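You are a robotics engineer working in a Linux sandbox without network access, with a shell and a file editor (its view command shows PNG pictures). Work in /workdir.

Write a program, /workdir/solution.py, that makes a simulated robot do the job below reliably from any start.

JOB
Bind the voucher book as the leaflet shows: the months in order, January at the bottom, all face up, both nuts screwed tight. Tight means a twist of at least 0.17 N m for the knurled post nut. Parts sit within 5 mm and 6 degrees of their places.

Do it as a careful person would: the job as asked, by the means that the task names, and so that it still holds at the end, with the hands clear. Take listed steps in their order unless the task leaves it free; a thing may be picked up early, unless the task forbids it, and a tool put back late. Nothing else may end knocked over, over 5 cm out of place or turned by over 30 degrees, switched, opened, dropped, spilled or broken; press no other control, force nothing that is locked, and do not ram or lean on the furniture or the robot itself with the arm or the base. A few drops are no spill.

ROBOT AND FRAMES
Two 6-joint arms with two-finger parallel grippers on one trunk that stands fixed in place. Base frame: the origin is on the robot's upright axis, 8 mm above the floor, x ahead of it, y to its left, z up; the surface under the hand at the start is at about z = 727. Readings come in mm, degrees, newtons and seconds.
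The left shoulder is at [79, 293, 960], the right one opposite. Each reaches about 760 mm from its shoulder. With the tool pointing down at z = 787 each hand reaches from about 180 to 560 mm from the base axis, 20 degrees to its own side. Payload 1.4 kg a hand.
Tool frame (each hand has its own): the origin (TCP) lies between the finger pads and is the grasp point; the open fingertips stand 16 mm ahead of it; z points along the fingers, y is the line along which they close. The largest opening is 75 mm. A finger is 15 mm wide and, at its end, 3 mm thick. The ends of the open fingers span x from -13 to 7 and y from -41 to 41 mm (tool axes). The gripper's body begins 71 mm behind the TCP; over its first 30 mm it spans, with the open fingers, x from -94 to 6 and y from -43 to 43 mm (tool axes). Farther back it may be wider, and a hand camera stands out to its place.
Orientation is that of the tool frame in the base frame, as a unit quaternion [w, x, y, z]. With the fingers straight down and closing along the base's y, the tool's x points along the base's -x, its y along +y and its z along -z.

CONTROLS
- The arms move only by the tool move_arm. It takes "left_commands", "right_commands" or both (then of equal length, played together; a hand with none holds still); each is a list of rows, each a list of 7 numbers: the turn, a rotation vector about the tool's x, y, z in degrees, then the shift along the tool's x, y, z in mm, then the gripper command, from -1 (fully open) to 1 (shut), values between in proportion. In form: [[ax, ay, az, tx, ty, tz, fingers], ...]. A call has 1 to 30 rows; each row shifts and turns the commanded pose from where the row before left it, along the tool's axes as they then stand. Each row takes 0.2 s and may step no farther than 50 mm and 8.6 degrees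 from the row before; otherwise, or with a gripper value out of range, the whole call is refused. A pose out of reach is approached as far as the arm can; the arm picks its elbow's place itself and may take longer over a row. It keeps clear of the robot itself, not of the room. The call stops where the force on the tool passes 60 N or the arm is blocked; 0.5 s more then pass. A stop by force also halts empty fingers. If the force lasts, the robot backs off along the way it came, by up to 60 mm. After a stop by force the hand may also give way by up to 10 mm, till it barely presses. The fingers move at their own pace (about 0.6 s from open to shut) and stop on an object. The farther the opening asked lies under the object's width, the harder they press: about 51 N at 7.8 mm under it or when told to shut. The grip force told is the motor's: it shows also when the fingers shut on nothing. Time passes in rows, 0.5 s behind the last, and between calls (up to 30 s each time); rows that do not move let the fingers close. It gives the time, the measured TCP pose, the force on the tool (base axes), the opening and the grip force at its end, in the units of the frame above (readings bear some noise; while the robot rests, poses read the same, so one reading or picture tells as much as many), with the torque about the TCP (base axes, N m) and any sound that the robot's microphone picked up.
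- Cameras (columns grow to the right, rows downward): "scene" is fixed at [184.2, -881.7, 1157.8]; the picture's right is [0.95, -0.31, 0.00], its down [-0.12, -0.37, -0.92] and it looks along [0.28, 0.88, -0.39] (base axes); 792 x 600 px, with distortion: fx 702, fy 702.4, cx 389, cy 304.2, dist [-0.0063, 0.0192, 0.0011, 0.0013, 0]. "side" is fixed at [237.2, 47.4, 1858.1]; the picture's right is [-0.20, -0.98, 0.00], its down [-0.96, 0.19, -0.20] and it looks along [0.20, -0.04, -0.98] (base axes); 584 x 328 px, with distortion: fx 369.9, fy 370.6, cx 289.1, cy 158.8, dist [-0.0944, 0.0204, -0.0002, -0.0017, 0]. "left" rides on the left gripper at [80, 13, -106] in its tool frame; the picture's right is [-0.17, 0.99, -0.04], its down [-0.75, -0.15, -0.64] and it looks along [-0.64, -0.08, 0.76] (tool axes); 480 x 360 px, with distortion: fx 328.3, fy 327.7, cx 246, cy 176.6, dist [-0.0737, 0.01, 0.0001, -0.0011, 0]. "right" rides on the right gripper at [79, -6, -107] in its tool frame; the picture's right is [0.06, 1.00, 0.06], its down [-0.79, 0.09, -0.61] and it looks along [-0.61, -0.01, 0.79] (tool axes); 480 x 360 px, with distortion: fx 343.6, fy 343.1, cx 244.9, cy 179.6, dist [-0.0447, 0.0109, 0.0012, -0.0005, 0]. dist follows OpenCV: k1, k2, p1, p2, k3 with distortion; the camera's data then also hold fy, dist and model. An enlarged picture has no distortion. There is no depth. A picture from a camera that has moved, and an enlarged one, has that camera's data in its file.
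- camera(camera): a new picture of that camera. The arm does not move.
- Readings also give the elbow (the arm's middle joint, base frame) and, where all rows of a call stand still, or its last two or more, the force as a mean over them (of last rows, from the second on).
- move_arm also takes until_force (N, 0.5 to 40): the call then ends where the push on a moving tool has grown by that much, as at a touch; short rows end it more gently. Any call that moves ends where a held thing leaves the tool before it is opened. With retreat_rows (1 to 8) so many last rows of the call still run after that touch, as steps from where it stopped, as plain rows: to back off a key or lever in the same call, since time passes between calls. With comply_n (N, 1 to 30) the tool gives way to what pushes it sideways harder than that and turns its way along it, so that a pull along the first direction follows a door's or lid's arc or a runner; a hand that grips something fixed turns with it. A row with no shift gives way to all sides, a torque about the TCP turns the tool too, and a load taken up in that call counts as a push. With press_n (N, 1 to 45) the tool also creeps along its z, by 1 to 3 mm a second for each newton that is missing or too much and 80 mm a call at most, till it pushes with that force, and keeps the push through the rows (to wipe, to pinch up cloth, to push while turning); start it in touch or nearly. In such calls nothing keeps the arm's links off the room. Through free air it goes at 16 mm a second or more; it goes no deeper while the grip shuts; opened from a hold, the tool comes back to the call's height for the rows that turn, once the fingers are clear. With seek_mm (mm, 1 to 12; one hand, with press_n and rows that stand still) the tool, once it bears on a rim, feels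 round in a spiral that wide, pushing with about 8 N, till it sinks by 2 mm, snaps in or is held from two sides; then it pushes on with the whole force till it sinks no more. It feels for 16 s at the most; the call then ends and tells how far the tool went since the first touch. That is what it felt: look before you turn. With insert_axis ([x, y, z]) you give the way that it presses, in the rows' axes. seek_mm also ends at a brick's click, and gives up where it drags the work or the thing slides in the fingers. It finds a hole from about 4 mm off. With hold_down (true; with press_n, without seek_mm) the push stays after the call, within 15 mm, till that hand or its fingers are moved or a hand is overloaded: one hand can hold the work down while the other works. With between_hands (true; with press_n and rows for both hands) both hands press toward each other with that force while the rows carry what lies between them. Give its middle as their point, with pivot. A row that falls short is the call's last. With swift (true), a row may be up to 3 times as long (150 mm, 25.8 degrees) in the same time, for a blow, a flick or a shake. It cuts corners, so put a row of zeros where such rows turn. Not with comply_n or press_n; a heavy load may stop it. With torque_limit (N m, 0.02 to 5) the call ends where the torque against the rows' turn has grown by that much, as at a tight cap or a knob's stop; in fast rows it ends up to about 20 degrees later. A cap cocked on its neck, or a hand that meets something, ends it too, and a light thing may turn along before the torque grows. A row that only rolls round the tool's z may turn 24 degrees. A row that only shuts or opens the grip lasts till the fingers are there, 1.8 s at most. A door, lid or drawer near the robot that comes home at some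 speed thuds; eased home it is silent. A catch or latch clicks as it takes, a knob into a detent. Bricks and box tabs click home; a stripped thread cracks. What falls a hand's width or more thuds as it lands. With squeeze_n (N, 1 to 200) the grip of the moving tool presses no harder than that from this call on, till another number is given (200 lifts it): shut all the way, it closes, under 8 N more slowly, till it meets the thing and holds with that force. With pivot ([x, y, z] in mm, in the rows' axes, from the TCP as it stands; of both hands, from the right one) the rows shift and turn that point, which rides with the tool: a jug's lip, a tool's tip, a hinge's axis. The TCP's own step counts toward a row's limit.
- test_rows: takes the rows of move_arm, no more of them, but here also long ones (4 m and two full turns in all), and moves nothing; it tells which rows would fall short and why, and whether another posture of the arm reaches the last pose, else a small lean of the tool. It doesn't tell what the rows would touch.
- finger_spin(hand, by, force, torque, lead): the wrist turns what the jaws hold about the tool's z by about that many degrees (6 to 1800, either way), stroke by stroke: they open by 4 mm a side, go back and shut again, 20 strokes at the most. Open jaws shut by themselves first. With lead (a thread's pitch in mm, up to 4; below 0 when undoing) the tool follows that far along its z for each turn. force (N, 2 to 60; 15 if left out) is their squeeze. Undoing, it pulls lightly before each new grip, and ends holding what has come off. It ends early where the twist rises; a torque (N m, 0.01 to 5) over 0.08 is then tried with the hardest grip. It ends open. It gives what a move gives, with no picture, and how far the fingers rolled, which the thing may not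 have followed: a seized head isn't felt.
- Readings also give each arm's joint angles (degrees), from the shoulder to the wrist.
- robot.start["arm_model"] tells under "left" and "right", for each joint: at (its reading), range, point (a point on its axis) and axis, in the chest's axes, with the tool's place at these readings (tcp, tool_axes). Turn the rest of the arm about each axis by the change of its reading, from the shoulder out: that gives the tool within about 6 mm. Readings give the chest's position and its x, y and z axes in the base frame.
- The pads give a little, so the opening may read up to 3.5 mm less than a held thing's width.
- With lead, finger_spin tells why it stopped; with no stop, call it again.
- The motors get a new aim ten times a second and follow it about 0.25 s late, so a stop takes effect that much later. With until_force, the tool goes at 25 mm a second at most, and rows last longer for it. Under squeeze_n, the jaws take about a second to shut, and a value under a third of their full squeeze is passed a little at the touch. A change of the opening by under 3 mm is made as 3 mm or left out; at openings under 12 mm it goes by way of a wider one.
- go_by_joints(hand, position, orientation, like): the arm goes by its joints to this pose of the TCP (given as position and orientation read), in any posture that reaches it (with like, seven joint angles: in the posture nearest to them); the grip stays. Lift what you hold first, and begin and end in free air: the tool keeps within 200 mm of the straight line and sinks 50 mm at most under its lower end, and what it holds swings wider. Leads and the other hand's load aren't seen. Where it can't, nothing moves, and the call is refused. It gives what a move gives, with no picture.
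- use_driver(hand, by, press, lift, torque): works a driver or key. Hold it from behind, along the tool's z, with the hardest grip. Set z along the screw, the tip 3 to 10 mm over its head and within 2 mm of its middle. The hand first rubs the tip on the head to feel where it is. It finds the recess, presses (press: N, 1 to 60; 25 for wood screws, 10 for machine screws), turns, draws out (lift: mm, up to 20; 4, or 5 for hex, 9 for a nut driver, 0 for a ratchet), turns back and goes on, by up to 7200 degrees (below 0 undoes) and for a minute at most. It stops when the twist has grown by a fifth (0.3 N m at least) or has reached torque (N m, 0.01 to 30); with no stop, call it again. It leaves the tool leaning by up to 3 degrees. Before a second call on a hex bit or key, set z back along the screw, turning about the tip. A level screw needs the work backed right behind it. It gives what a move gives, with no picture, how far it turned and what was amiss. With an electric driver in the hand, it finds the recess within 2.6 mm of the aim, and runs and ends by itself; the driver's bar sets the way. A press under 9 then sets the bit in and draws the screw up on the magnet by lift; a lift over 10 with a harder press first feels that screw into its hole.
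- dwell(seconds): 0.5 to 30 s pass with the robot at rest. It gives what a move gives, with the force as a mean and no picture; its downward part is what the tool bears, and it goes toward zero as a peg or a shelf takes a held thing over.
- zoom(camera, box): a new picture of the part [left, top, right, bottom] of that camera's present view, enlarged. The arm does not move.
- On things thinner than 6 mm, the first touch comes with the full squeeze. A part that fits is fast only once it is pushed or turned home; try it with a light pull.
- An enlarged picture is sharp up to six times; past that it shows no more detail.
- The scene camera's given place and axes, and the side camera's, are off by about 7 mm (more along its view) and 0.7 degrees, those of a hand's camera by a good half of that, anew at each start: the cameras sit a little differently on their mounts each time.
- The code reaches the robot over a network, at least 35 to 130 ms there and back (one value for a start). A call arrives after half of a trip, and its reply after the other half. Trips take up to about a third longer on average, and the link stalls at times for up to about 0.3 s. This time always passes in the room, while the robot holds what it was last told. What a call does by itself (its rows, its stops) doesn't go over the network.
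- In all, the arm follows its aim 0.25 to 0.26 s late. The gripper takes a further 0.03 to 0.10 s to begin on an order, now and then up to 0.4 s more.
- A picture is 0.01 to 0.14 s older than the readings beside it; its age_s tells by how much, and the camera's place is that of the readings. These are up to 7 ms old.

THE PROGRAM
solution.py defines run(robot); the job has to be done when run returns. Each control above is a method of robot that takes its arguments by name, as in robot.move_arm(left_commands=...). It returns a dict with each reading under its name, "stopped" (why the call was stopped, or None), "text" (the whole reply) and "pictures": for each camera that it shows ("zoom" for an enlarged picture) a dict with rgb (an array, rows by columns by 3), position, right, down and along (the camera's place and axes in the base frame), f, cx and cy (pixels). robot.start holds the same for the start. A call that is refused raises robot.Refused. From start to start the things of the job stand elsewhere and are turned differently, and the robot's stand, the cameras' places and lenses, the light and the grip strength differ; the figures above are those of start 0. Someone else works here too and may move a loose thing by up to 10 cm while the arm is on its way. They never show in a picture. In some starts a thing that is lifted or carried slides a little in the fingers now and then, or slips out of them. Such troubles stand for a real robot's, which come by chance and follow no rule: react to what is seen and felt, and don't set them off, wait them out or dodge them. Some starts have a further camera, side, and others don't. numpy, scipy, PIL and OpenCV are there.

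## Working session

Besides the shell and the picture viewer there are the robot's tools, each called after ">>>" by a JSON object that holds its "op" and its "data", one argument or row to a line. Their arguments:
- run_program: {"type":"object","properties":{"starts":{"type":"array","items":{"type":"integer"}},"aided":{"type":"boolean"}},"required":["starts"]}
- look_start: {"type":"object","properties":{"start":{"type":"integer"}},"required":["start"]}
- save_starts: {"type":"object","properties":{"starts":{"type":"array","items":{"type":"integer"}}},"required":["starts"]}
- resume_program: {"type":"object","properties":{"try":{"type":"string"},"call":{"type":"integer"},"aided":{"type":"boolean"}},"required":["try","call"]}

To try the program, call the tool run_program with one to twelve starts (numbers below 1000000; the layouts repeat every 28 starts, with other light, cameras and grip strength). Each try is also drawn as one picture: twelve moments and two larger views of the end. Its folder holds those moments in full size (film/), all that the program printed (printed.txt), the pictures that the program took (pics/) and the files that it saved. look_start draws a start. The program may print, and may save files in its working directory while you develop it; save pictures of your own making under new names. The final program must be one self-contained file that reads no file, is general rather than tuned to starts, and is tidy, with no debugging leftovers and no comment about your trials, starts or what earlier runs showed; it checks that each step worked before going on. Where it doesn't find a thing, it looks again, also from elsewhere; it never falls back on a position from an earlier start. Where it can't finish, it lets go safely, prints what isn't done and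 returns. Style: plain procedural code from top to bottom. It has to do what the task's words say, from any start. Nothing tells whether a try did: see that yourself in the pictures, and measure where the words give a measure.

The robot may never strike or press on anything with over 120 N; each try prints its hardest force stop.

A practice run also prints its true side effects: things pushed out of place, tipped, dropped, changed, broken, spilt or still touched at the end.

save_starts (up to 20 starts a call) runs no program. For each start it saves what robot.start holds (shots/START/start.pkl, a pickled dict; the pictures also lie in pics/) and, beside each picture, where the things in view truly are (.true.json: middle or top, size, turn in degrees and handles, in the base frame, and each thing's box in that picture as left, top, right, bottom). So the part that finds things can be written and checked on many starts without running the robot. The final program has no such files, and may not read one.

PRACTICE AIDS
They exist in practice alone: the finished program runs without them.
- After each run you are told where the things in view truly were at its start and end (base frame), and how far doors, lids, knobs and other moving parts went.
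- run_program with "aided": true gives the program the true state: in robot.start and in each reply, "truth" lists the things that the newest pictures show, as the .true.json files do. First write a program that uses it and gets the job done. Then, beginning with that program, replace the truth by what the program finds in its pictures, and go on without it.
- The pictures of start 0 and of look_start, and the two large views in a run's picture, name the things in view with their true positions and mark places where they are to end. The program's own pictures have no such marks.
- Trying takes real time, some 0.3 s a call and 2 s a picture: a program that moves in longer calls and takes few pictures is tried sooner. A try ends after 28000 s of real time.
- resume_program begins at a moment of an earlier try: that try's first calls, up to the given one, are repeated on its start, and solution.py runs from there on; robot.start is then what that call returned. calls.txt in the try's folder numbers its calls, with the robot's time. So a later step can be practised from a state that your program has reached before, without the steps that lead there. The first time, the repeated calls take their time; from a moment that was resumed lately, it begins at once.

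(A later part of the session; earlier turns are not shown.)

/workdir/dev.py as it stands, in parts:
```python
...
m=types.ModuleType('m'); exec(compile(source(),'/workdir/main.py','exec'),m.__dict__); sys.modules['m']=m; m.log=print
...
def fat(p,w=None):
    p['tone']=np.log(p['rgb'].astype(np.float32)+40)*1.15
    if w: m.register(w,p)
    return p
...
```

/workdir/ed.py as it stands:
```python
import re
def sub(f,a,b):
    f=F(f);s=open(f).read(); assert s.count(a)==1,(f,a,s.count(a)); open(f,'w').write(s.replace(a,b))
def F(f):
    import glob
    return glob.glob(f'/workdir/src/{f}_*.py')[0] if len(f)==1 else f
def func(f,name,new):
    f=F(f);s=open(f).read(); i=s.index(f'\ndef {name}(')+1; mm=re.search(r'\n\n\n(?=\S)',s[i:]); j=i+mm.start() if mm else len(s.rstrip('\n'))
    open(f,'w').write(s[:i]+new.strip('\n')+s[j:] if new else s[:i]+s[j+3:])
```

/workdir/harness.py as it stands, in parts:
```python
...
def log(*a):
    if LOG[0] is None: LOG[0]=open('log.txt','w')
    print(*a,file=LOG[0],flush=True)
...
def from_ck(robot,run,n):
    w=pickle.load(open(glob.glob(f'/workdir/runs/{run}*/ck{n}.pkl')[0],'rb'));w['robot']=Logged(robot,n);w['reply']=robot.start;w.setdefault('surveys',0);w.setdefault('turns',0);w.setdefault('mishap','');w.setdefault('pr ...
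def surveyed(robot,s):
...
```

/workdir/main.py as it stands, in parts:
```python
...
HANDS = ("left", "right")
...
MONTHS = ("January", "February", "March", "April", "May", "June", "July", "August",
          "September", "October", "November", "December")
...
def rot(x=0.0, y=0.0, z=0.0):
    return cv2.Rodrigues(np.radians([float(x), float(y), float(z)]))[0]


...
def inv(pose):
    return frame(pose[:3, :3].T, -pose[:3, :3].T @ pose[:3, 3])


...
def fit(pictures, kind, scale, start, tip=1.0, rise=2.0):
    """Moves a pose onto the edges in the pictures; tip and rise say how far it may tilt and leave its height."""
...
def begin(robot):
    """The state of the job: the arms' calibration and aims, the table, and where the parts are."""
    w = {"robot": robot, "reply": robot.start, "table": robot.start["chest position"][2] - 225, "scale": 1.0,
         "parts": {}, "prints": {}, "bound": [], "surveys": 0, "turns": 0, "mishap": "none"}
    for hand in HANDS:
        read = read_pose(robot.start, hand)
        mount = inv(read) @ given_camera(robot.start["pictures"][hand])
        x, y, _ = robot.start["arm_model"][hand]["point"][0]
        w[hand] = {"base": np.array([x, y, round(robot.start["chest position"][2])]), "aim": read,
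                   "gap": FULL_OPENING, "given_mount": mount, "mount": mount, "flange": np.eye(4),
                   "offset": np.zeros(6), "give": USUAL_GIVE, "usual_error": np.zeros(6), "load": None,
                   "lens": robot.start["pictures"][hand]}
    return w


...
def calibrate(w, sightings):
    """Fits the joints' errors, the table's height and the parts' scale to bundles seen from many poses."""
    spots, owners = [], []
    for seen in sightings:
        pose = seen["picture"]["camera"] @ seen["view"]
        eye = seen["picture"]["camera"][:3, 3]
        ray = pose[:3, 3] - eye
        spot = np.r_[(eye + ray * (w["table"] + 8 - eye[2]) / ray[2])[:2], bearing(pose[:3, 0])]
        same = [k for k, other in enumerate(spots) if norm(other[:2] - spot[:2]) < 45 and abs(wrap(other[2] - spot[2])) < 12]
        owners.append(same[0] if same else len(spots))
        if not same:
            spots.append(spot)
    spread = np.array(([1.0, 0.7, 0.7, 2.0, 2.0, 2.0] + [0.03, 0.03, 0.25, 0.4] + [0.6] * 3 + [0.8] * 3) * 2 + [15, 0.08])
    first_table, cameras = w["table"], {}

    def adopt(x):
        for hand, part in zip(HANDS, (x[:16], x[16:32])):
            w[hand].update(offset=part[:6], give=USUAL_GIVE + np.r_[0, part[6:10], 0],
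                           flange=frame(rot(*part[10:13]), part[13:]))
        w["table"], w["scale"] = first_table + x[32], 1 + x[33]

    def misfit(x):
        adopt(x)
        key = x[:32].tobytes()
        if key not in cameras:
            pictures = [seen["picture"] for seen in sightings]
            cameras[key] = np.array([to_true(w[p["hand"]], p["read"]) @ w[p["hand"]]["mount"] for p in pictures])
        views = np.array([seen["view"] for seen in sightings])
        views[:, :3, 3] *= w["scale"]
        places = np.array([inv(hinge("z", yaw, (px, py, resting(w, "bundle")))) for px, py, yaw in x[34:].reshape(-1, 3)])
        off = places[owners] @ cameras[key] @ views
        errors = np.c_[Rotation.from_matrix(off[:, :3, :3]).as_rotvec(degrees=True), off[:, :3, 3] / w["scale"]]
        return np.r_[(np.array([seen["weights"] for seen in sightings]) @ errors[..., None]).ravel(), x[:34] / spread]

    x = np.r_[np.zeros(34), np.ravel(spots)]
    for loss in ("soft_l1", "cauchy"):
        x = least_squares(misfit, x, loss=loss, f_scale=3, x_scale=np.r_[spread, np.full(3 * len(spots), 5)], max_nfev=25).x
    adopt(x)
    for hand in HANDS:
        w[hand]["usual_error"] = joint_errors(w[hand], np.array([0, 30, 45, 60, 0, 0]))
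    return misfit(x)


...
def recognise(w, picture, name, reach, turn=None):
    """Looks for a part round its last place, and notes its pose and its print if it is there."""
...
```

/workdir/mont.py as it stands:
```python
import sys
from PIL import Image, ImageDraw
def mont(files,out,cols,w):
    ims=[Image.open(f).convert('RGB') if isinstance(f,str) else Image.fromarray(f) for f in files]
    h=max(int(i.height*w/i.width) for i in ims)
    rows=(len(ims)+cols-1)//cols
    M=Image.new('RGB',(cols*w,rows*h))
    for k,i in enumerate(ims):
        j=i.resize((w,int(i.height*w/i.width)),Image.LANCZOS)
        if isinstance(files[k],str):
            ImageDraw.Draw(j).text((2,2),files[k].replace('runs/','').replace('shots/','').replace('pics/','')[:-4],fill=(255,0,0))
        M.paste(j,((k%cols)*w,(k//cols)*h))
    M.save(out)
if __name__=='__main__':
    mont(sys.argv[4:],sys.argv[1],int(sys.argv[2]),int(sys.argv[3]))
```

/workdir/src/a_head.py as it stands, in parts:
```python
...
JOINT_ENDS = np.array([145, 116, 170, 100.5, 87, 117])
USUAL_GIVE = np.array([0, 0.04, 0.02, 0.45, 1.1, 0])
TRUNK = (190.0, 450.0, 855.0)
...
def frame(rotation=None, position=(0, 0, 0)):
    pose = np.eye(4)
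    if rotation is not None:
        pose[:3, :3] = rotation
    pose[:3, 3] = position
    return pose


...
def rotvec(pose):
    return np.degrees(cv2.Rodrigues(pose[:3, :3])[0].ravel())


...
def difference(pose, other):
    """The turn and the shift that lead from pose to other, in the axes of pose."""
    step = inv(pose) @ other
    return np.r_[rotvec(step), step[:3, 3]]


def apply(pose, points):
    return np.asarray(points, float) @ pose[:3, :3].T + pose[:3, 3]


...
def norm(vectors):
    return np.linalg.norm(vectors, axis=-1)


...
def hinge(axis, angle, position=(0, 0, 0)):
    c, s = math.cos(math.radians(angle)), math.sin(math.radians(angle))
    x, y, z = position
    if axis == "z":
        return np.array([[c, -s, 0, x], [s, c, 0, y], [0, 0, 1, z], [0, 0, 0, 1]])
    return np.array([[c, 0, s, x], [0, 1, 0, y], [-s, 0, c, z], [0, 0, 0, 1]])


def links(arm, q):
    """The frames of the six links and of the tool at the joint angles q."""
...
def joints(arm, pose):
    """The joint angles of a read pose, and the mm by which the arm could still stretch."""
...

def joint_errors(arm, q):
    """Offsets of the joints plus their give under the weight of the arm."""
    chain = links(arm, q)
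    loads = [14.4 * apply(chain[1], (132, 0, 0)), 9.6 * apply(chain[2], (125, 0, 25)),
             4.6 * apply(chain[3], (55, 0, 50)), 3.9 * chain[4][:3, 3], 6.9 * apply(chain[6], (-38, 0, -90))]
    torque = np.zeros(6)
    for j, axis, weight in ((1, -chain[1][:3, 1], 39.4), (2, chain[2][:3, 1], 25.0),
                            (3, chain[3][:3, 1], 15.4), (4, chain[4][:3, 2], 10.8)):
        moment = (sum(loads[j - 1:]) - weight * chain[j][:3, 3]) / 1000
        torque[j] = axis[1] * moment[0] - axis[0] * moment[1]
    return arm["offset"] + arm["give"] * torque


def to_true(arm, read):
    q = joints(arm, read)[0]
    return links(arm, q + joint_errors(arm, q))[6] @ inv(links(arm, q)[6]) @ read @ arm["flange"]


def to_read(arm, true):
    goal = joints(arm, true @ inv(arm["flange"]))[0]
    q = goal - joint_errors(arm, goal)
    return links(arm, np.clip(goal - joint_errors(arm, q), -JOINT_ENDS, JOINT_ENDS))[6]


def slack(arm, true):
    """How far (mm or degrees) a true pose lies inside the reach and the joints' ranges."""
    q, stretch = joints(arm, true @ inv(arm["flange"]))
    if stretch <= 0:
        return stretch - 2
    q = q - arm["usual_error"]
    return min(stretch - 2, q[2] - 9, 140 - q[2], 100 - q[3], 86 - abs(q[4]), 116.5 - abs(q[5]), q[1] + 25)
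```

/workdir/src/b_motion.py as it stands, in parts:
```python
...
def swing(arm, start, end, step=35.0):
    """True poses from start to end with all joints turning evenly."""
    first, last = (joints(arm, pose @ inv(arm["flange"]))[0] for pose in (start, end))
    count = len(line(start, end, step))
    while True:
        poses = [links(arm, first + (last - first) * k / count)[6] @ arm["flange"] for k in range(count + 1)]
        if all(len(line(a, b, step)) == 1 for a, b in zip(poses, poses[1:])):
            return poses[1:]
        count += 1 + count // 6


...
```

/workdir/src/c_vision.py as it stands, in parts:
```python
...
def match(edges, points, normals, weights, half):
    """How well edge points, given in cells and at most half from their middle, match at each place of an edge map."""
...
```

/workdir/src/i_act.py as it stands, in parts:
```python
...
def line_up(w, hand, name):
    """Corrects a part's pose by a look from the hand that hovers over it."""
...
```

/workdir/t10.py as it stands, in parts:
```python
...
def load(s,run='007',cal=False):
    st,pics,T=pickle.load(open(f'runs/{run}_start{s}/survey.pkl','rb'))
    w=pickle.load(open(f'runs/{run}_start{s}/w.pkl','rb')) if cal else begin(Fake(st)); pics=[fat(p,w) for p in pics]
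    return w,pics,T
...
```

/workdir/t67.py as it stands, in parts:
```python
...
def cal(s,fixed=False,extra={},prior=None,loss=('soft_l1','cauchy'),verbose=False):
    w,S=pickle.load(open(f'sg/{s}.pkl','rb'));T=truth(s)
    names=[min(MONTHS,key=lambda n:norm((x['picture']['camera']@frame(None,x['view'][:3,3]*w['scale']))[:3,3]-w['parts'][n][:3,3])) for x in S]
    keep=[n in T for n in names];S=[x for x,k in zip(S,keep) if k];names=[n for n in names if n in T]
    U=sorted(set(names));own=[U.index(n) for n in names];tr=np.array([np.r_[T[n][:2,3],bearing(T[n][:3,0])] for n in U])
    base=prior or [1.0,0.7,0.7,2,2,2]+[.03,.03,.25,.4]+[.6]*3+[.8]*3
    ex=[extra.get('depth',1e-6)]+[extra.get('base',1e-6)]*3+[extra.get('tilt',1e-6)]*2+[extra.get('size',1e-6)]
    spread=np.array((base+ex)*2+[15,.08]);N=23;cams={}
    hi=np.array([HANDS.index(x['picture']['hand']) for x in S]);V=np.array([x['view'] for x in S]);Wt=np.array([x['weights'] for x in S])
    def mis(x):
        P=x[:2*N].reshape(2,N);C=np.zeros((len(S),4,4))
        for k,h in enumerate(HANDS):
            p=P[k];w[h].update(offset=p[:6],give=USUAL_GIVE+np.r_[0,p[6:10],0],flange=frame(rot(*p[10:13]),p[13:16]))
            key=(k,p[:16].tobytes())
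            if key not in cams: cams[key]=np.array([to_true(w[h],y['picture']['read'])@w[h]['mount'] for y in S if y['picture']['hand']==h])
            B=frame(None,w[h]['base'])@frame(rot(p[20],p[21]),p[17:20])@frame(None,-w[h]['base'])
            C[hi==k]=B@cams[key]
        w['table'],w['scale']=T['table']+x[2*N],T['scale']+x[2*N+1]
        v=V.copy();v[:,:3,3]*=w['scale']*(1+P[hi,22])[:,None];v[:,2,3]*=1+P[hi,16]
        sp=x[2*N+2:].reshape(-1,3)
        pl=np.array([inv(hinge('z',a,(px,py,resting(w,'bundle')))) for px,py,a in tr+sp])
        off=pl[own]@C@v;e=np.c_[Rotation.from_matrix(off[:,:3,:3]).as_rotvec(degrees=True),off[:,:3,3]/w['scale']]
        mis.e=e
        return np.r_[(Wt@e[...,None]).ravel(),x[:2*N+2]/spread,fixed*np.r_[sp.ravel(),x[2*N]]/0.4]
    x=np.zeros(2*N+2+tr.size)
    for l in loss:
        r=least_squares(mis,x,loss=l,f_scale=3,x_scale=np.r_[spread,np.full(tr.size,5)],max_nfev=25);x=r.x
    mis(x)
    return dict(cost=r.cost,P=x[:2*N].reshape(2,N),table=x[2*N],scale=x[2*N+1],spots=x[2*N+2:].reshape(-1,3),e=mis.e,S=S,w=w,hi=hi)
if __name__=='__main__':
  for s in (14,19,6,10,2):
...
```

```bash
cd /workdir && python - <<'E'
s=open('t67.py').read()
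s=s.replace("keep=[n in T for n in names];S=[x for x,k in zip(S,keep) if k];names=[n for n in names if n in T]",
"keep=[n in T and norm((T[n]-w['parts'][n])[:3,3])<42 and norm(difference(w['parts'][n],x['picture']['camera']@frame(x['view'][:3,:3],x['view'][:3,3]*w['scale'])))<20 for n,x in zip(names,S)];S=[x for x,k in zip(S,keep) if k];names=[n for n,k in zip(names,keep) if k]")
s=s[:s.index("if __name__")]
open('t67.py','w').write(s)
E
cat > t68.py <<'E'
from t67 import *
for s in [14,19,6,10,2,17,16,4,8,11,12,15][int(sys.argv[1])::2]:
    out=[]
    for fixed,extra in ((False,{}),(False,dict(tilt=.7)),(False,dict(tilt=.7,base=2,depth=.004)),(True,dict(tilt=.7,base=3,depth=.004))):
        r=cal(s,fixed,extra);P=r['P']
        out.append(f"{s} {int(fixed)} {len(extra)} cost {round(r['cost'])} tb {r['table']:.1f} sc {100*r['scale']:.2f} sp {np.sqrt((r['spots']**2).mean(0)).round(1)} off {P[0,:3].round(1)}{P[1,:3].round(1)} g {P[:,6]} tilt {P[:,20:22].ravel().round(1)}"+(f" base {P[:,17:20].ravel().round(0)} d {100*P[:,16]}" if len(extra)>1 else ''))
    print('\n'.join(out),flush=True)
E
(python t68.py 0 & python t68.py 1; wait) | sed 's/  */ /g'
```

```text
19 0 0 cost 227 tb -3.2 sc 0.11 sp [5.8 3.1 1. ] off [0.6 2.4 1.6][1.1 1.2 1. ] g [0.11 0.03] tilt [ 0. -0. -0. -0.]
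19 0 1 cost 139 tb -4.1 sc 0.35 sp [8.2 2.1 0.7] off [ 0.4 -0.8 0.6][ 0.8 -0.3 0.9] g [ 0.01 -0.01] tilt [ 0.1 -1.5 -0. -1.1]
19 0 3 cost 136 tb -5.0 sc 0.42 sp [8.4 2.3 0.6] off [ 0.3 -1. 0.6][ 0.7 -0.3 0.7] g [ 0.01 -0. ] tilt [ 0.1 -1.6 0. -1.2] base [ 0. 1. 1. -0. -1. -1.] d [0.32 0.43]
19 1 3 cost 241 tb -0.1 sc 0.20 sp [2.9 0.5 0.3] off [-0.1 -0.6 0.5][0.3 0.1 0.9] g [0.03 0. ] tilt [ 0. -1.5 -0. -1.1] base [-2. 4. 3. -7. 3. 2.] d [0.25 0.3 ]
14 0 0 cost 160 tb -1.4 sc 0.42 sp [21.5 9.7 1.2] off [1.2 2.3 2.2][1.4 0.5 0.4] g [ 0.12 -0. ] tilt [ 0. -0. -0. -0.]
14 0 1 cost 100 tb 1.8 sc 0.11 sp [18.1 7.3 1.2] off [ 1. -0.1 1.3][1.3 0.2 0.3] g [ 0.02 -0.02] tilt [ 0.4 -1.2 -0.3 -0.4]
14 0 3 cost 94 tb -1.2 sc 0.57 sp [15.8 6.4 1.1] off [ 0.7 -0.4 1.1][ 1.2 -0.1 0.1] g [ 0.01 -0.02] tilt [ 0.4 -1.1 -0.2 -0.3] base [ 1. 3. -0. -1. -3. 0.] d [0.09 0.08]
14 1 3 cost 191 tb -0.0 sc 0.29 sp [2.6 0.5 0.3] off [-0. -0.5 0.9][ 0.1 -0.3 0.2] g [ 0.01 -0.02] tilt [ 0.4 -1.1 -0.2 -0.6] base [19. 4. -1. 7. 0. 1.] d [0.09 0.23]
10 0 0 cost 245 tb -2.5 sc 0.15 sp [ 7.3 15.8 1.4] off [-1.7 0. 0.1][-1.5 1.5 1.5] g [-0. 0.05] tilt [ 0. 0. -0. -0.]
10 0 1 cost 184 tb -4.0 sc 0.43 sp [ 6.2 10.4 0.7] off [-1. 0.2 0.3][-0.9 -1.1 0.8] g [-0.01 -0.02] tilt [ 0.1 0.2 -0.2 -1.5]
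10 0 3 cost 182 tb -5.5 sc 0.59 sp [6.5 9.2 0.6] off [-1. 0.1 0.3][-0.7 -1.2 0.7] g [-0.01 -0.02] tilt [ 0.1 0.2 -0.2 -1.5] base [-1. 1. 0. 1. -1. -0.] d [0.35 0.29]
10 1 3 cost 279 tb -0.1 sc 0.95 sp [2.3 0.9 0.3] off [-0.6 0.2 0.6][-0.3 -1.1 0.6] g [-0.03 -0.02] tilt [ 0.2 0.5 -0.2 -1.4] base [-7. 9. 8. -3. 4. 5.] d [0.17 0.35]
6 0 0 cost 101 tb -3.3 sc -0.29 sp [11.2 11.9 2.2] off [3.3 0.8 1. ][2.3 0.9 0.7] g [0.04 0.02] tilt [ 0. -0. -0. -0.]
6 0 1 cost 68 tb -2.7 sc -0.23 sp [10.9 11.5 2. ] off [ 3.2 -0.5 0.7][2.2 0. 0.5] g [ 0. -0.] tilt [ 0.2 -0.8 -0. -0.6]
6 0 3 cost 67 tb -3.3 sc -0.16 sp [9.9 9.7 1.8] off [ 3. -0.5 0.7][ 2.1 -0. 0.5] g [ 0. -0.] tilt [ 0.2 -0.9 0. -0.6] base [ 1. 1. -0. -1. -1. 0.] d [0.09 0.23]
6 1 3 cost 149 tb -0.1 sc 0.24 sp [1.9 0.4 0.3] off [ 1.3 -0.7 0.2][0.3 0. 0.9] g [-0.01 -0.01] tilt [ 0.2 -0.9 -0. -0.6] base [ 7. 6. 2. -12. 5. 4.] d [ 0.2 -0.04]
17 0 0 cost 140 tb 1.4 sc -0.58 sp [17.3 3.2 0.4] off [0.4 1.3 0.7][-0.2 1.9 1.6] g [0.05 0.06] tilt [ 0. -0. -0. -0.]
17 0 1 cost 66 tb 2.5 sc -0.54 sp [13.9 2.9 0.4] off [0.5 0.2 0.9][-0.2 0.1 0.9] g [ 0. -0.01] tilt [ 0.6 -0.8 -0.4 -0.9]
17 0 3 cost 58 tb -0.8 sc 0.02 sp [12.3 2.5 0.4] off [ 0.3 -0.1 0.7][-0.1 -0.2 0.7] g [-0. -0.02] tilt [ 0.4 -0.8 -0.4 -0.8] base [ 0. 3. 0. -0. -3. -0.] d [0.23 0.21]
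17 1 3 cost 139 tb -0.0 sc 0.05 sp [1.8 0.6 0.3] off [ 0.2 -0.2 0.4][-0.1 -0.4 0.2] g [ 0.01 -0.02] tilt [ 0.3 -0.9 -0.3 -0.8] base [11. 7. 0. 10. -1. -0.] d [0.47 0.24]
2 0 0 cost 163 tb -0.9 sc 0.15 sp [5.1 6. 0.5] off [-0.7 0.7 -0. ][-0.3 2.2 1.1] g [0.03 0.09] tilt [ 0. -0. -0. -0.]
2 0 1 cost 91 tb -1.0 sc 0.27 sp [4.3 4.7 0.3] off [-0.5 -0.2 0.1][-0.1 -0.3 0.7] g [0.01 0.01] tilt [ 0.1 -0.8 -0.3 -1.3]
2 0 3 cost 87 tb -3.3 sc 0.56 sp [4.9 4.2 0.3] off [-0.6 -0.3 0.1][ 0. -0.4 0.5] g [0.01 0. ] tilt [ 0. -0.8 -0.3 -1.3] base [-0. 2. -0. 0. -2. 0.] d [0.26 0.52]
2 1 3 cost 178 tb -0.0 sc 0.41 sp [2.7 0.8 0.3] off [ 0. -0.2 -0.3][ 0.2 -0.6 0.3] g [ 0.01 -0. ] tilt [ 0. -0.6 -0.3 -1.2] base [-3. 1. 0. 0. 0. 3.] d [-0.04 0.5 ]
16 0 0 cost 139 tb -3.1 sc 0.49 sp [11.8 7.9 1.9] off [ 1.5 -0. 0.5][2.4 1.2 0.8] g [0. 0.05] tilt [ 0. -0. -0. -0.]
16 0 1 cost 104 tb -3.1 sc 0.60 sp [10.5 9.2 2. ] off [ 1.7 -0.8 0.3][ 2.5 -0.5 0.4] g [-0.02 -0.01] tilt [ 0. -0.5 -0.2 -1. ]
16 0 3 cost 102 tb -2.4 sc 0.47 sp [10. 7.8 1.8] off [ 1.6 -0.7 0.2][ 2.3 -0.5 0.5] g [-0.01 -0. ] tilt [ 0. -0.6 -0.1 -1.1] base [ 1. -0. -1. -1. 0. 1.] d [0.36 0.26]
16 1 3 cost 197 tb -0.1 sc 0.69 sp [2.3 0.6 0.3] off [ 0.1 -0.5 0.1][ 0.7 -0.6 0.7] g [-0.01 -0.02] tilt [ 0.2 -0.5 -0.3 -1.1] base [16. 4. 1. -2. 6. 4.] d [0.31 0.04]
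4 0 0 cost 188 tb -1.2 sc -0.14 sp [ 9.7 18.4 1.8] off [-1.3 0.9 -0.1][-1.4 1.1 0.9] g [0.05 0.01] tilt [ 0. -0. -0. -0.]
4 0 1 cost 120 tb 0.1 sc -0.06 sp [11.6 16.6 1.6] off [-1.1 0.4 -0.2][-1.1 -0.1 0.5] g [-0.01 -0.02] tilt [ 0.6 -0.1 -0.2 -0.7]
4 0 3 cost 113 tb -2.8 sc 0.27 sp [12.5 15.3 1.5] off [-1. 0. -0.4][-0.9 -0.4 0.4] g [-0.02 -0.03] tilt [ 0.5 -0.1 -0.1 -0.7] base [-1. 2. 0. 1. -2. -0.] d [0.31 0.3 ]
4 1 3 cost 197 tb -0.0 sc 0.18 sp [2.6 0.4 0.3] off [ 0.4 0.4 -0.2][ 0.5 -0.3 0.5] g [-0.01 -0.03] tilt [ 0.6 -0. -0. -0.8] base [-14. 5. 1. 2. 1. 1.] d [0.22 0.26]
8 0 0 cost 227 tb -5.3 sc 0.66 sp [17.5 9.6 1.5] off [ 1.6 -0.9 0.3][1.3 0.7 1.1] g [-0. 0.01] tilt [-0. -0. -0. -0.]
8 0 1 cost 213 tb -5.1 sc 0.69 sp [16.5 8.9 1.6] off [ 1.6 -1.3 0.1][ 1.2 -0.2 0.8] g [ 0. -0.02] tilt [-0.2 -0.4 -0.3 -0.4]
8 0 3 cost 213 tb -4.5 sc 0.63 sp [16.2 7.9 1.4] off [ 1.5 -1.2 0.1][ 1.1 -0.2 0.8] g [ 0.01 -0.02] tilt [-0.2 -0.4 -0.2 -0.5] base [ 1. -0. -1. -1. 0. 1.] d [0.01 0.14]
8 1 3 cost 353 tb -0.0 sc 0.24 sp [3.7 1.4 0.3] off [ 0.3 -1. -0.2][-0.4 -0. 0.9] g [ 0.01 -0. ] tilt [-0.1 -0.7 -0.2 -0.7] base [19. 1. -1. 2. 6. 2.] d [0.01 0.11]
11 0 0 cost 188 tb -2.1 sc 0.03 sp [ 6.2 14.8 1.3] off [-1.2 0.6 0.3][-0.9 1.3 1.3] g [0.02 0.03] tilt [ 0. -0. -0. -0.]
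11 0 1 cost 114 tb -2.4 sc 0.17 sp [ 5.8 13.3 1. ] off [-0.9 -0.6 0.2][-0.7 -0.9 0.8] g [-0.02 -0.03] tilt [ 0.1 -0.8 -0.2 -1.3]
11 0 3 cost 113 tb -2.1 sc 0.12 sp [ 5.4 12.5 0.9] off [-0.8 -0.5 0.2][-0.7 -0.8 0.8] g [-0.01 -0.03] tilt [ 0.1 -0.8 -0.2 -1.3] base [-1. -0. 0. 1. 0. -0.] d [0.15 0.18]
11 1 3 cost 206 tb -0.0 sc 0.00 sp [3.2 0.6 0.3] off [ 0.2 -0.5 0.1][ 0.3 -0.7 0.7] g [-0.01 -0.02] tilt [ 0.2 -0.7 -0.1 -1.4] base [-5. 4. 1. 6. 5. 1.] d [0.09 0.21]
15 0 0 cost 76 tb -4.9 sc 0.21 sp [8.9 9.4 0.8] off [-0.9 0.3 0.6][-0.8 -0.2 0.2] g [-0.01 -0.01] tilt [ 0. -0. -0. -0.]
15 0 1 cost 68 tb -4.9 sc 0.26 sp [10.3 11. 0.9] off [-1. -0.3 0.4][-1. -0.2 0.3] g [-0.01 -0.02] tilt [-0.1 -0.5 -0.3 -0.1]
15 0 3 cost 64 tb -6.4 sc 0.46 sp [10.5 9.5 0.8] off [-1. -0.3 0.2][-0.8 -0.4 0.2] g [-0.01 -0.03] tilt [-0.1 -0.4 -0.2 -0.1] base [-1. 2. -0. 1. -2. 1.] d [0.47 0.42]
15 1 3 cost 121 tb -0.1 sc 0.04 sp [1.5 0.5 0.2] off [ 0.1 -0.2 0.6][ 0.3 -0.3 -0.1] g [-0.02 -0.02] tilt [-0.2 -0.5 -0.2 -0.2] base [-10. 1. 4. 1. 1. 4.] d [0.42 0.56]
12 0 0 cost 136 tb -7.1 sc 0.76 sp [ 7.4 16.8 1.5] off [-1.7 0.3 0.5][0.1 0. 0.7] g [ 0. -0.01] tilt [ 0. -0. -0. -0.]
12 0 1 cost 124 tb -6.4 sc 0.85 sp [ 7.5 17.4 1.5] off [-1.7 -0.5 0.4][ 0. -0.5 0.7] g [-0.01 -0.02] tilt [-0. -0.6 -0.1 -0.5]
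12 0 3 cost 121 tb -4.7 sc 0.58 sp [ 6.8 16.5 1.4] off [-1.5 -0.3 0.5][ 0.1 -0.3 0.6] g [-0.01 -0.01] tilt [-0. -0.6 -0.2 -0.5] base [-0. -1. 1. 0. 1. -1.] d [0.1 0.25]
12 1 3 cost 187 tb -0.0 sc 0.31 sp [2.3 0.6 0.3] off [ 0.1 -0.3 0.2][ 1.4 -0.1 0. ] g [-0.01 -0.01] tilt [ 0. -0.6 -0.1 -0.6] base [-8. 1. 3. 8. 6. -1.] d [0.03 0.23]
```

```bash
cd /workdir && python - <<'E'
s=open('t67.py').read()
s=s.replace("[extra.get('size',1e-6)]","[1e-6]+[extra.get('slope',1e-6)]*6+[extra.get('play',1e-6)]*3+[extra.get('link',1e-6)]*3+[extra.get('twist',1e-6)]*4").replace("N=23","N=39")
s=s.replace("key=(k,p[:16].tobytes())","key=(k,p[:16].tobytes(),p[23:].tobytes())").replace("to_true(w[h],y['picture']['read'])@","tt(w[h],y,p[23:])@")
s=s.replace("    x=np.zeros(2*N+2+tr.size)\n","    x=np.zeros(2*N+2+tr.size);sc=np.r_[spread,np.full(tr.size,5)];act=sc>1e-5\n    def full(z):\n        y=np.zeros(len(sc));y[act]=z;return y\n")
s=s.replace("r=least_squares(mis,x,loss=l,f_scale=3,x_scale=np.r_[spread,np.full(tr.size,5)],max_nfev=25);x=r.x","r=least_squares(lambda z:mis(full(z)),x[act],loss=l,f_scale=3,x_scale=sc[act],max_nfev=25,ftol=1e-4);x=full(r.x)")
s+='''
def tt(arm,y,p):
    if 'q' not in y:
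        y['q']=q=joints(arm,y['picture']['read'])[0];y['t']=joint_errors(dict(arm,offset=0,give=1),q);L=links(arm,q);y['rest']=inv(L[6])@y['picture']['read']
        y['t6']=np.cross(L[6][:3,0],-UP)@L[6][:3,2]*0.3
    q=y['q']+arm['offset']+arm['give']*y['t']+p[:6]*(y['q']-(0,45,60,60,0,0))/50+np.r_[0,0,0,p[6:9]*np.tanh(np.r_[y['t'][3:5],y['t6']]/0.1)]
    return (hinge("z", q[0], arm["base"])@frame(rot(p[12]))@hinge("y", -q[1], (20, 0, 0))@frame(rot(p[13]))@hinge("y", q[2], (UPPER_ARM+p[9], 0, 0))@frame(rot(p[14]))@hinge("y", q[3], (FOREARM+p[10], 0, 0))@frame(rot(p[15]))@hinge("z", q[4], (WRIST_LINK+p[11], 0, 0))@hinge("y", 90) @ hinge("z", q[5])@hinge("z", 0, -WRIST))@y['rest']@arm['flange']
'''
open('t67.py','w').write(s)
E
cat > t68.py <<'E'
from t67 import *
for s in [14,19,6,10,2,17,8,11][int(sys.argv[1])::2]:
    out=[]
    for extra,sl in (({},(0,0)),(dict(tilt=.7),(20,22)),(dict(slope=.5),(23,29)),(dict(tilt=.7,slope=.5),(23,29)),(dict(tilt=.7,play=.5),(29,32)),(dict(tilt=.7,link=2),(32,35)),(dict(tilt=.7,twist=.4),(35,39))):
        r=cal(s,False,extra);P=r['P']
        out.append(f"{s} {'+'.join(extra)} cost {round(r['cost'])} sp {np.sqrt((r['spots']**2).mean(0)).round(1)} {P[0,sl[0]:sl[1]].round(1)} {P[1,sl[0]:sl[1]].round(1)}")
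    print('\n'.join(out),flush=True)
E
(python t68.py 0 & python t68.py 1; wait) | sed 's/  */ /g'
```

```text
19 cost 227 sp [5.8 3.1 1. ] [] []
19 tilt cost 139 sp [8.2 2.1 0.7] [ 0.1 -1.5] [-0. -1.1]
19 slope cost 207 sp [5.5 2.7 0.9] [-0.1 1.1 -0. -0.3 0.3 -0.1] [ 0. 0.7 0. -0.1 0.2 -0. ]
19 tilt+slope cost 136 sp [8.3 2.6 0.7] [ 0.1 0.3 0.2 -0. 0.1 -0.1] [ 0.1 -0. 0.1 -0. 0.2 -0.1]
19 tilt+play cost 138 sp [8.2 2.1 0.7] [-0.2 0.1 0.1] [-0. 0. 0.1]
19 tilt+link cost 138 sp [8.1 2. 0.7] [-0. -0.1 0.3] [-0.7 -0.2 1.4]
19 tilt+twist cost 134 sp [8.7 2.7 0.8] [-0.4 0.4 0.3 0.1] [ 0.2 0.2 -0.4 -0.1]
14 cost 160 sp [21.5 9.7 1.2] [] []
14 tilt cost 100 sp [18.1 7.3 1.2] [ 0.4 -1.2] [-0.3 -0.4]
14 slope cost 138 sp [22.7 8.3 1.1] [-0.1 1.4 -0.3 -0. 0. -0.1] [ 0.1 0.2 -0.3 -0.4 0.1 0. ]
14 tilt+slope cost 97 sp [18.3 6.8 1.1] [-0. 0.1 -0.2 -0.2 0. -0.1] [ 0.1 -0.1 -0.1 -0.2 0.1 0. ]
14 tilt+play cost 98 sp [18.2 7.4 1.2] [0.3 0.1 0.1] [ 0. 0.2 -0.1]
14 tilt+link cost 95 sp [19.6 7.9 1.3] [-2. -2.6 -0.2] [-2.3 -0.1 -0.4]
14 tilt+twist cost 96 sp [17.4 7.2 1.2] [-0.1 -0.1 0.3 0.2] [ 0.3 -0.1 -0.4 -0.3]
10 cost 245 sp [ 7.3 15.8 1.4] [] []
10 tilt cost 184 sp [ 6.2 10.4 0.7] [0.1 0.2] [-0.2 -1.5]
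10 slope cost 233 sp [ 5.8 13.1 1.1] [ 0.3 0.2 -0.1 -0.2 -0.1 -0.1] [-0.1 0.6 -0. -0.5 -0.1 -0.1]
10 tilt+slope cost 180 sp [5.8 9.2 0.6] [ 0.2 0.1 -0. -0.1 -0. -0.1] [ 0.1 -0.3 -0. -0.3 -0. -0.1]
10 tilt+play cost 183 sp [ 6.2 10.5 0.7] [-0.2 0. -0. ] [0.1 0.1 0.1]
10 tilt+link cost 183 sp [6. 9.9 0.7] [-0.8 -0.4 0.2] [-1. 1.2 0.1]
10 tilt+twist cost 174 sp [ 6.8 10.4 0.8] [-0.2 -0.5 0. 0.2] [ 0.2 -0. -0.3 -0.4]
6 cost 101 sp [11.2 11.9 2.2] [] []
6 tilt cost 68 sp [10.9 11.5 2. ] [ 0.2 -0.8] [-0. -0.6]
6 slope cost 91 sp [10.8 10.8 2. ] [-0. 0.6 -0.1 -0.1 0.2 -0.1] [ 0.2 0.7 0.1 -0.1 0.1 -0.1]
6 tilt+slope cost 64 sp [10.5 11.1 1.9] [ 0.1 -0.1 -0.1 -0.2 0.1 -0.1] [ 0.2 0.2 0.1 -0.1 0. -0.1]
6 tilt+play cost 68 sp [10.9 11.5 2. ] [0.1 0. 0. ] [-0. 0. 0.1]
6 tilt+link cost 67 sp [11.1 11.9 2.1] [-1.1 0. -0.1] [-0.2 0.2 0.1]
6 tilt+twist cost 66 sp [10.9 11.5 2.1] [-0.1 0. 0.1 0.1] [ 0.3 -0. -0.2 -0.1]
17 cost 140 sp [17.3 3.2 0.4] [] []
17 tilt cost 66 sp [13.9 2.9 0.4] [ 0.6 -0.8] [-0.4 -0.9]
17 slope cost 119 sp [20.5 3.2 0.4] [ 0.2 0.8 -0.3 -0.4 0.1 -0.1] [ 0.2 1. -0.2 -0.2 -0. -0.1]
17 tilt+slope cost 60 sp [14.3 1.9 0.4] [ 0.2 -0. -0.1 -0.2 0.3 -0.1] [ 0.2 -0.1 -0. -0.1 0.1 -0.1]
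17 tilt+play cost 64 sp [14.1 2.9 0.4] [0.1 0.2 0.1] [0.1 0.1 0.1]
17 tilt+link cost 61 sp [15.2 3.1 0.4] [-2.6 -1.2 -0.6] [-2.4 -1. 0.5]
17 tilt+twist cost 60 sp [13.3 2.3 0.4] [-0.1 0.1 0.6 0.1] [ 0.6 0.2 -0.2 -0.2]
2 cost 163 sp [5.1 6. 0.5] [] []
2 tilt cost 91 sp [4.3 4.7 0.3] [ 0.1 -0.8] [-0.3 -1.3]
2 slope cost 144 sp [5.4 5.6 0.4] [ 0.2 0.7 -0.1 -0.1 0. -0.1] [ 0.1 1.3 0. -0.2 0.2 -0.1]
2 tilt+slope cost 87 sp [4. 4.1 0.3] [ 0.2 0.2 0. -0.1 0. -0. ] [ 0.1 0.2 0.1 -0.1 0.3 -0.1]
2 tilt+play cost 90 sp [4.2 4.7 0.3] [0.1 0.1 0.1] [-0.1 0.1 0.2]
2 tilt+link cost 90 sp [4.2 4.9 0.3] [-1.3 0.2 -0.2] [-0.9 -0.3 0.1]
2 tilt+twist cost 87 sp [4.7 4.4 0.3] [0. 0.1 0.2 0.2] [ 0.2 -0. -0.4 -0.2]
11 cost 188 sp [ 6.2 14.8 1.3] [] []
11 tilt cost 114 sp [ 5.8 13.3 1. ] [ 0.1 -0.8] [-0.2 -1.3]
11 slope cost 174 sp [ 5.7 13.4 1.1] [ 0.2 0.7 0.2 -0.1 -0.1 -0.1] [ 0. 0.7 0.1 -0.3 -0.1 -0.1]
11 tilt+slope cost 106 sp [ 5.6 12.5 0.9] [ 0.3 0. 0.2 -0. 0. -0.1] [ 0.1 -0.2 0.1 -0.2 0. -0.1]
11 tilt+play cost 112 sp [ 5.8 13.2 1. ] [-0.1 0.1 0.1] [-0.1 0.1 0. ]
11 tilt+link cost 114 sp [ 6. 13.4 1. ] [0.5 0.5 0.1] [-0.1 0.7 -0.2]
11 tilt+twist cost 109 sp [ 6.2 12.9 1. ] [-0.2 -0. 0.2 0.3] [ 0.3 0.1 -0.2 -0.2]
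8 cost 227 sp [17.4 9.6 1.5] [] []
8 tilt cost 213 sp [16.5 8.9 1.6] [-0.2 -0.4] [-0.3 -0.4]
8 slope cost 215 sp [18. 10.8 1.7] [ 0.2 -0.2 -0.6 -0.7 0. -0.1] [ 0.2 0.6 0.3 -0.2 -0. -0.1]
8 tilt+slope cost 201 sp [16.7 10.3 1.7] [ 0.2 -0.2 -0.5 -0.7 -0.1 -0.1] [ 0.2 0.1 0.3 -0.1 0.1 -0.1]
8 tilt+play cost 212 sp [16.6 8.8 1.6] [0. 0.1 0.1] [0.1 0. 0.2]
8 tilt+link cost 199 sp [15.6 10.4 1.7] [-7.4 4.9 -3.5] [-0.1 1.1 0.7]
8 tilt+twist cost 207 sp [16.5 8.7 1.7] [ 0.5 0. -0.5 -0.4] [-0.1 0.2 -0.2 -0.2]
```

```bash
cd /workdir && python - <<'E'
from ed import *
sub('a','''def joint_errors(arm, q):''','''def true_joints(arm, true):
    return joints(arm, inv(arm["stand"]) @ true @ inv(arm["flange"]))


def joint_errors(arm, q):''')
sub('a','return links(arm, q + joint_errors(arm, q))[6]','return arm["stand"] @ links(arm, q + joint_errors(arm, q))[6]')
sub('a','goal = joints(arm, true @ inv(arm["flange"]))[0]','goal = true_joints(arm, true)[0]')
sub('a','q, stretch = joints(arm, true @ inv(arm["flange"]))','q, stretch = true_joints(arm, true)')
sub('a','USUAL_GIVE = np.array([0, 0.04, 0.02, 0.45, 1.1, 0])','USUAL_GIVE = np.array([0, 0.035, 0.02, 0.42, 1.05, 0])')
sub('b','(joints(arm, pose @ inv(arm["flange"]))[0] for pose','(true_joints(arm, pose)[0] for pose')
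sub('b','poses = [links(arm, first','poses = [arm["stand"] @ links(arm, first')
sub('d','''"flange": np.eye(4),
                   "offset"''','''"flange": np.eye(4), "stand": np.eye(4),
                   "offset"''')
sub('d','''    spread = np.array(([1.0, 0.7, 0.7, 2.0, 2.0, 2.0] + [0.03, 0.03, 0.25, 0.4] + [0.6] * 3 + [0.8] * 3) * 2 + [15, 0.08])
''','''    per_arm = [1.0, 0.7, 0.7, 2.0, 2.0, 2.0] + [0.02, 0.02, 0.2, 0.3] + [0.6] * 3 + [0.8] * 3 + [0.4, 0.9]
    leeway = np.array(per_arm * 2 + [15, 0.08])
''')
sub('d','(x[:16], x[16:32])','(x[:18], x[18:36])')
sub('d','''flange=frame(rot(*part[10:13]), part[13:]))''','''flange=frame(rot(*part[10:13]), part[13:16]),
                           stand=frame(rot(*part[16:]), w[hand]["base"]) @ frame(None, -w[hand]["base"]))''')
sub('d','first_table + x[32], 1 + x[33]','first_table + x[36], 1 + x[37]')
sub('d','x[:32].tobytes()','x[:36].tobytes()')
sub('d','x[34:].reshape','x[38:].reshape')
sub('d','x[:34] / spread','x[:38] / leeway')
sub('d','np.zeros(34)','np.zeros(38)')
sub('d','x_scale=np.r_[spread,','x_scale=np.r_[leeway,')
sub('d',"Fits the joints' errors, the table's","Fits the arms' errors, the table's")
s=open('harness.py').read()
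s=s.replace("w.setdefault('prints',{});return w","w.setdefault('prints',{});[w[h].setdefault('stand',np.eye(4)) for h in m.HANDS];return w")
open('harness.py','w').write(s)
E
cat > t69.py <<'E'
from dev import *
from m import *
import copy
m.log=lambda *a:0
for d in sorted(glob.glob('runs/045_start1*'))[int(sys.argv[1])::2]:
    s=int(d.split('start')[1]);w,S=pickle.load(open(f'sg/{s}.pkl','rb'))
    for h in HANDS: w[h]['stand']=np.eye(4)
    v=copy.deepcopy(w);v['table']=735
    for h in HANDS: v[h].update(offset=np.zeros(6))
    r=calibrate(v,S)
    L=open(d+'/log.txt').read().split('\n');obs={};pairs=[];n=0;ck=None
    for x in S:
        nm=min(MONTHS,key=lambda n:norm((x['picture']['camera']@frame(None,x['view'][:3,3]*w['scale']))[:3,3]-w['parts'][n][:3,3]));obs.setdefault(nm,[]).append((x['picture'],x['view']))
    def at(u,o): return np.median([apply(to_true(u[p['hand']],p['read'])@u[p['hand']]['mount'],V[:3,3]*u['scale']) for p,V in o],0)
    for l in L:
        g=re.match(r'  #(\d+) camera',l)
        if g: n=int(g[1])
        if l.startswith('CK'): ck=int(l.split()[1])
        if l.startswith('STEP'): obs.pop(l.split()[1],None)
        if l.startswith('SEEN') and l.split()[1] in MONTHS:
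            nm=l.split()[1];u=pickle.load(open(f'{d}/ck{ck}.pkl','rb'))
            for h in HANDS: u[h]['stand']=np.eye(4)
            p=fat(pickle.load(open(f'{d}/p/{n}.pkl','rb')),u)
            if recognise(u,p,nm,40,24):
                o=[(p,frame(None,(inv(p['camera'])@u['parts'][nm])[:3,3]/u['scale']))]
                if nm in obs: pairs.append([norm(at(z,o)-at(z,obs[nm])) for z in (w,v)])
                obs[nm]=o
    P=np.array(pairs);P=P[P.min(1)<15]
    print(s,len(P),'mean',P.mean(0),'max',P.max(0),'p90',np.percentile(P,90,0),[rotvec(v[h]['stand'])[:2] for h in HANDS],round(v['table']-w['table'],1),flush=True)
E
python t69.py 0 & python t69.py 1; wait
```

```text
11 15 mean [2.83 2.23] max [6.13 4.3 ] p90 [4.   3.14] [array([ 0.11, -0.8 ]), array([-0.16, -1.31])] -0.1
10 15 mean [3.57 2.76] max [8.09 7.09] p90 [6.04 5.32] [array([0.11, 0.21]), array([-0.2 , -1.55])] -1.0
13 12 mean [2.16 2.21] max [3.07 3.45] p90 [3.03 3.1 ] [array([-0.04,  0.3 ]), array([-0.25, -0.6 ])] 0.4
12 13 mean [2.83 2.94] max [6.75 5.95] p90 [4.2  4.17] [array([-0.02, -0.56]), array([-0.11, -0.49])] 0.7
15 11 mean [2.37 2.39] max [3.36 3.74] p90 [3.36 3.66] [array([-0.05, -0.55]), array([-0.24, -0.12])] 0.2
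14 22 mean [5.08 4.13] max [11.69 11.81] p90 [11.03 11.18] [array([ 0.4 , -1.34]), array([-0.3 , -0.42])] 3.5
17 12 mean [3.38 2.57] max [5.56 5.95] p90 [5.24 5.25] [array([ 0.53, -0.91]), array([-0.38, -0.93])] 1.1
16 14 mean [3.38 3.19] max [10.83  9.79] p90 [5.4  5.29] [array([ 0.02, -0.52]), array([-0.2 , -0.91])] 0.4
19 16 mean [3.16 2.82] max [ 9.79 10.18] p90 [6.32 5.73] [array([ 0.12, -1.54]), array([-0.11, -0.93])] -1.4
```

```bash
cd /workdir && cat > t64.py <<'E'
from dev import *
from m import *
import copy
m.log=lambda *a:0
w,S=pickle.load(open(f'sg/14.pkl','rb'))
for h in HANDS: w[h]['stand']=np.eye(4)
v=copy.deepcopy(w);v['table']=735;calibrate(v,S)
import collections
for s in (14,6,10,17,16,12,4):
    ww,SS=pickle.load(open(f'sg/{s}.pkl','rb'));C=collections.defaultdict(str)
    for x in SS: C[min(MONTHS,key=lambda n:norm((x['picture']['camera']@frame(None,x['view'][:3,3]*ww['scale']))[:3,3]-ww['parts'][n][:3,3]))[:3]]+=x['picture']['hand'][0]
    print(s,dict(C))
for d,ck,ns in (('runs/047_start14',286,(288,298,317)),('runs/048_start14',343,(345,354,373)),('runs/045_start14',286,(276,288,308,326,345))):
    u=pickle.load(open(f'{d}/ck{ck}.pkl','rb'))
    for h in HANDS: u[h]['stand']=np.eye(4)
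    for n in ns:
        p=fat(pickle.load(open(f'{d}/p/{n}.pkl','rb')),u);m.snap=lambda *x:p;line_up(u,'left','February')
        V=(inv(p['camera'])@u['parts']['February'])[:3,3]/u['scale']
        print(n,[apply(to_true(z['left'],p['read'])@z['left']['mount'],V*z['scale']) for z in (w,v)],joints(w['left'],p['read'])[0].round())
E
python t64.py
```

```text
14 {'Jun': 'll', 'Apr': 'lllllr', 'Feb': 'lll', 'Sep': 'll', 'Nov': 'l', 'Aug': 'lllr', 'Dec': 'llrrrr', 'Jan': 'lrrrrrr', 'Jul': 'llrrr', 'Mar': 'rrr', 'Oct': 'rrrrrr', 'May': 'rrrrrr'}
6 {'Aug': 'lllllrr', 'Sep': 'lllllrrr', 'Apr': 'llllllr', 'Jun': 'll', 'Feb': 'llll', 'Jul': 'llrrrr', 'Dec': 'lrrrrr', 'Nov': 'l', 'May': 'rrrrrr', 'Mar': 'rrr', 'Jan': 'rrrrrr', 'Oct': 'r'}
10 {'Jun': 'lll', 'Nov': 'llll', 'Apr': 'lllr', 'Feb': 'llll', 'Aug': 'llllllr', 'Jan': 'lllrrrrrr', 'Dec': 'lllrrrrr', 'Jul': 'llrrrrrrr', 'May': 'lrrr', 'Oct': 'lrrrr', 'Sep': 'llrr', 'Mar': 'rrrrr'}
17 {'Jun': 'lllllr', 'Aug': 'lllr', 'Nov': 'lllr', 'Apr': 'llllllrr', 'Feb': 'll', 'Sep': 'llr', 'Jan': 'lrr', 'Dec': 'lrrrrrr', 'Oct': 'rrr', 'Jul': 'rrr', 'May': 'rrrr', 'Mar': 'r'}
16 {'Jun': 'llll', 'Nov': 'llllr', 'Sep': 'lllllllrrr', 'Aug': 'llllrrr', 'Apr': 'llllllrr', 'Feb': 'llr', 'Jul': 'lr', 'Jan': 'lrrr', 'Dec': 'lrrrrrr', 'Oct': 'rrr', 'Mar': 'rr', 'May': 'rrr'}
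12 {'Nov': 'llllll', 'Jun': 'lll', 'Feb': 'llll', 'Sep': 'llllr', 'Apr': 'lllllr', 'Aug': 'lllllrr', 'Jul': 'lllrrrr', 'Dec': 'lllrrrr', 'Jan': 'lrrrrr', 'Oct': 'lrrr', 'May': 'rr', 'Mar': 'r'}
4 {'Nov': 'lll', 'Sep': 'lll', 'Jun': 'lll', 'Aug': 'llllr', 'Apr': 'llllr', 'Feb': 'llllll', 'Jan': 'llllrrrrrrr', 'Jul': 'llllrrrrrr', 'Dec': 'lllrrrrr', 'Mar': 'llrrrr', 'May': 'lrrrrrrrr', 'Oct': 'lrrrrrr'}
288 [array([596.28, 485.88, 734.02]), array([603.14, 481.33, 741.57])] [  31.   34.   61.   39.  -27. -109.]
298 [array([615.54, 492.38, 741.  ]), array([622.81, 488.32, 746.87])] [  9.  17.  25.  71.  15. 112.]
317 [array([605.92, 496.62, 736.96]), array([613.6 , 492.3 , 742.05])] [  4.  24.  40.  60.  28. 108.]
345 [array([596.02, 502.72, 734.61]), array([603.  , 498.15, 742.09])] [  32.   34.   61.   40.  -26. -109.]
354 [array([618.58, 505.02, 740.43]), array([624.35, 500.2 , 746.69])] [ 14.  17.  21.  66.  23. -57.]
373 [array([604.07, 511.91, 733.97]), array([611.06, 507.29, 741.69])] [  32.   33.   59.   40.  -27. -109.]
276 [array([586.34, 484.99, 736.55]), array([593.82, 481.1 , 741.54])] [ 4. 24. 38. 63. 30. 83.]
288 [array([596.52, 485.69, 734.38]), array([603.38, 481.14, 741.92])] [  31.   34.   61.   39.  -27. -110.]
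308 [array([598.26, 494.54, 737.27]), array([605.97, 490.27, 742.23])] [  4.  24.  40.  60.  28. 108.]
326 [array([595.34, 495.95, 734.1 ]), array([602.26, 491.39, 741.6 ])] [  31.   34.   61.   39.  -27. -109.]
345 [array([596.21, 503.16, 734.41]), array([603.2 , 498.59, 741.9 ])] [  32.   34.   60.   40.  -26. -109.]
```

```bash
cd /workdir && cat > t64.py <<'E'
from dev import *
from m import *
m.log=lambda *a:0
for d,ck,ns in (('runs/047_start14',286,(288,298,317)),('runs/048_start14',343,(345,354,373))):
    u=pickle.load(open(f'{d}/ck{ck}.pkl','rb'))
    for h in HANDS: u[h]['stand']=np.eye(4)
    for n in ns:
        p=fat(pickle.load(open(f'{d}/p/{n}.pkl','rb')),u);m.snap=lambda *x:p
        for nm in ('February','November'):
            line_up(u,'left',nm);r={'pose':u['parts'][nm]}
            for _ in range(3): r=fit([p],'bundle',u['scale'],r['pose'],10,20)
            print(n,nm,round(r['score'],2),round(r['seen'],2),r['pose'][:3,3],np.degrees(r['pose'][:2,2]))
E
python t64.py; grep -E "^ *#(29[0-9]|30[0-9]|31[0-6]) " runs/047_start14/log.txt | sed 's/  */ /g' | cut -c1-130 | sed -n '1,4p;8,12p'
```

```text
288 February 0.98 0.95 [596.29 485.88 734.02] [ 0.45 -0.34]
288 November 1.0 0.22 [489.94 524.02 748.31] [ 4.22 -1.05]
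298 February 0.99 0.69 [615.54 492.38 741.07] [ 0.44 -1.02]
298 November 0.96 0.57 [500.25 531.91 742.61] [ 0.32 -0.98]
317 February 0.99 0.84 [605.97 496.61 736.97] [ 1.42 -0.78]
317 November 0.92 0.73 [491.36 530.71 738.41] [ 1.19 -0.19]
345 February 0.99 0.91 [596.05 502.73 734.81] [ 1.46 -0.25]
345 November 0.93 0.31 [490.05 526.18 742.76] [-4.61  5.18]
354 February 0.99 0.86 [618.58 504.99 740.45] [ 0.5  -0.46]
354 November 0.95 0.71 [502.18 528.46 741.74] [ 0.5  -0.64]
373 February 0.97 0.92 [604.08 511.91 733.92] [ 0.74 -0.12]
373 November 0.87 0.4 [494.71 524.31 753.92] [-9.99 16.58]
 #290 t=548.9 move_arm l n=14 p=[623.4, 472.5, 790.3] F=[-5.9, -1.6, 1.4] M=[-0.02, 0.01, 0.01] gap=68.9 grip=0.1 
 #291 t=549.6 move_arm l n=1 p=[622.2, 472.2, 768.8] F=[3.9, 0.9, 0.1] M=[-0.03, -0.02, -0.02] gap=68.9 grip=0.0 
 #292 t=550.8 move_arm l n=3 p=[629.1, 479.1, 764.8] F=[0.7, -1.0, 9.3] M=[-0.13, -0.2, -0.09] gap=68.9 grip=0.0 
 #293 t=551.5 move_arm l n=1 p=[629.4, 478.2, 765.4] F=[0.0, -0.3, 8.1] M=[-0.16, -0.22, -0.06] gap=68.9 grip=0.1 
 #297 t=554.7 move_arm l n=2 p=[620.3, 474.7, 781.7] F=[0.6, 0.1, -1.7] M=[0.03, -0.09, 0.0] gap=68.9 grip=0.1 
 #298 camera {'camera': 'left'}
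 #299 t=555.7 move_arm l n=1 p=[620.5, 474.5, 785.8] F=[2.9, 0.5, -1.4] M=[0.0, -0.02, 0.05] gap=68.9 grip=0.2 
 #300 t=556.4 move_arm l n=1 p=[621.5, 472.4, 772.8] F=[-2.2, 0.4, 0.8] M=[0.02, 0.05, 0.03] gap=68.9 grip=0.1 
 #301 t=557.8 move_arm l n=4 p=[630.3, 477.5, 763.7] F=[-5.6, -2.6, 9.5] M=[-0.19, -0.26, -0.05] gap=68.8 grip=0.1 
```

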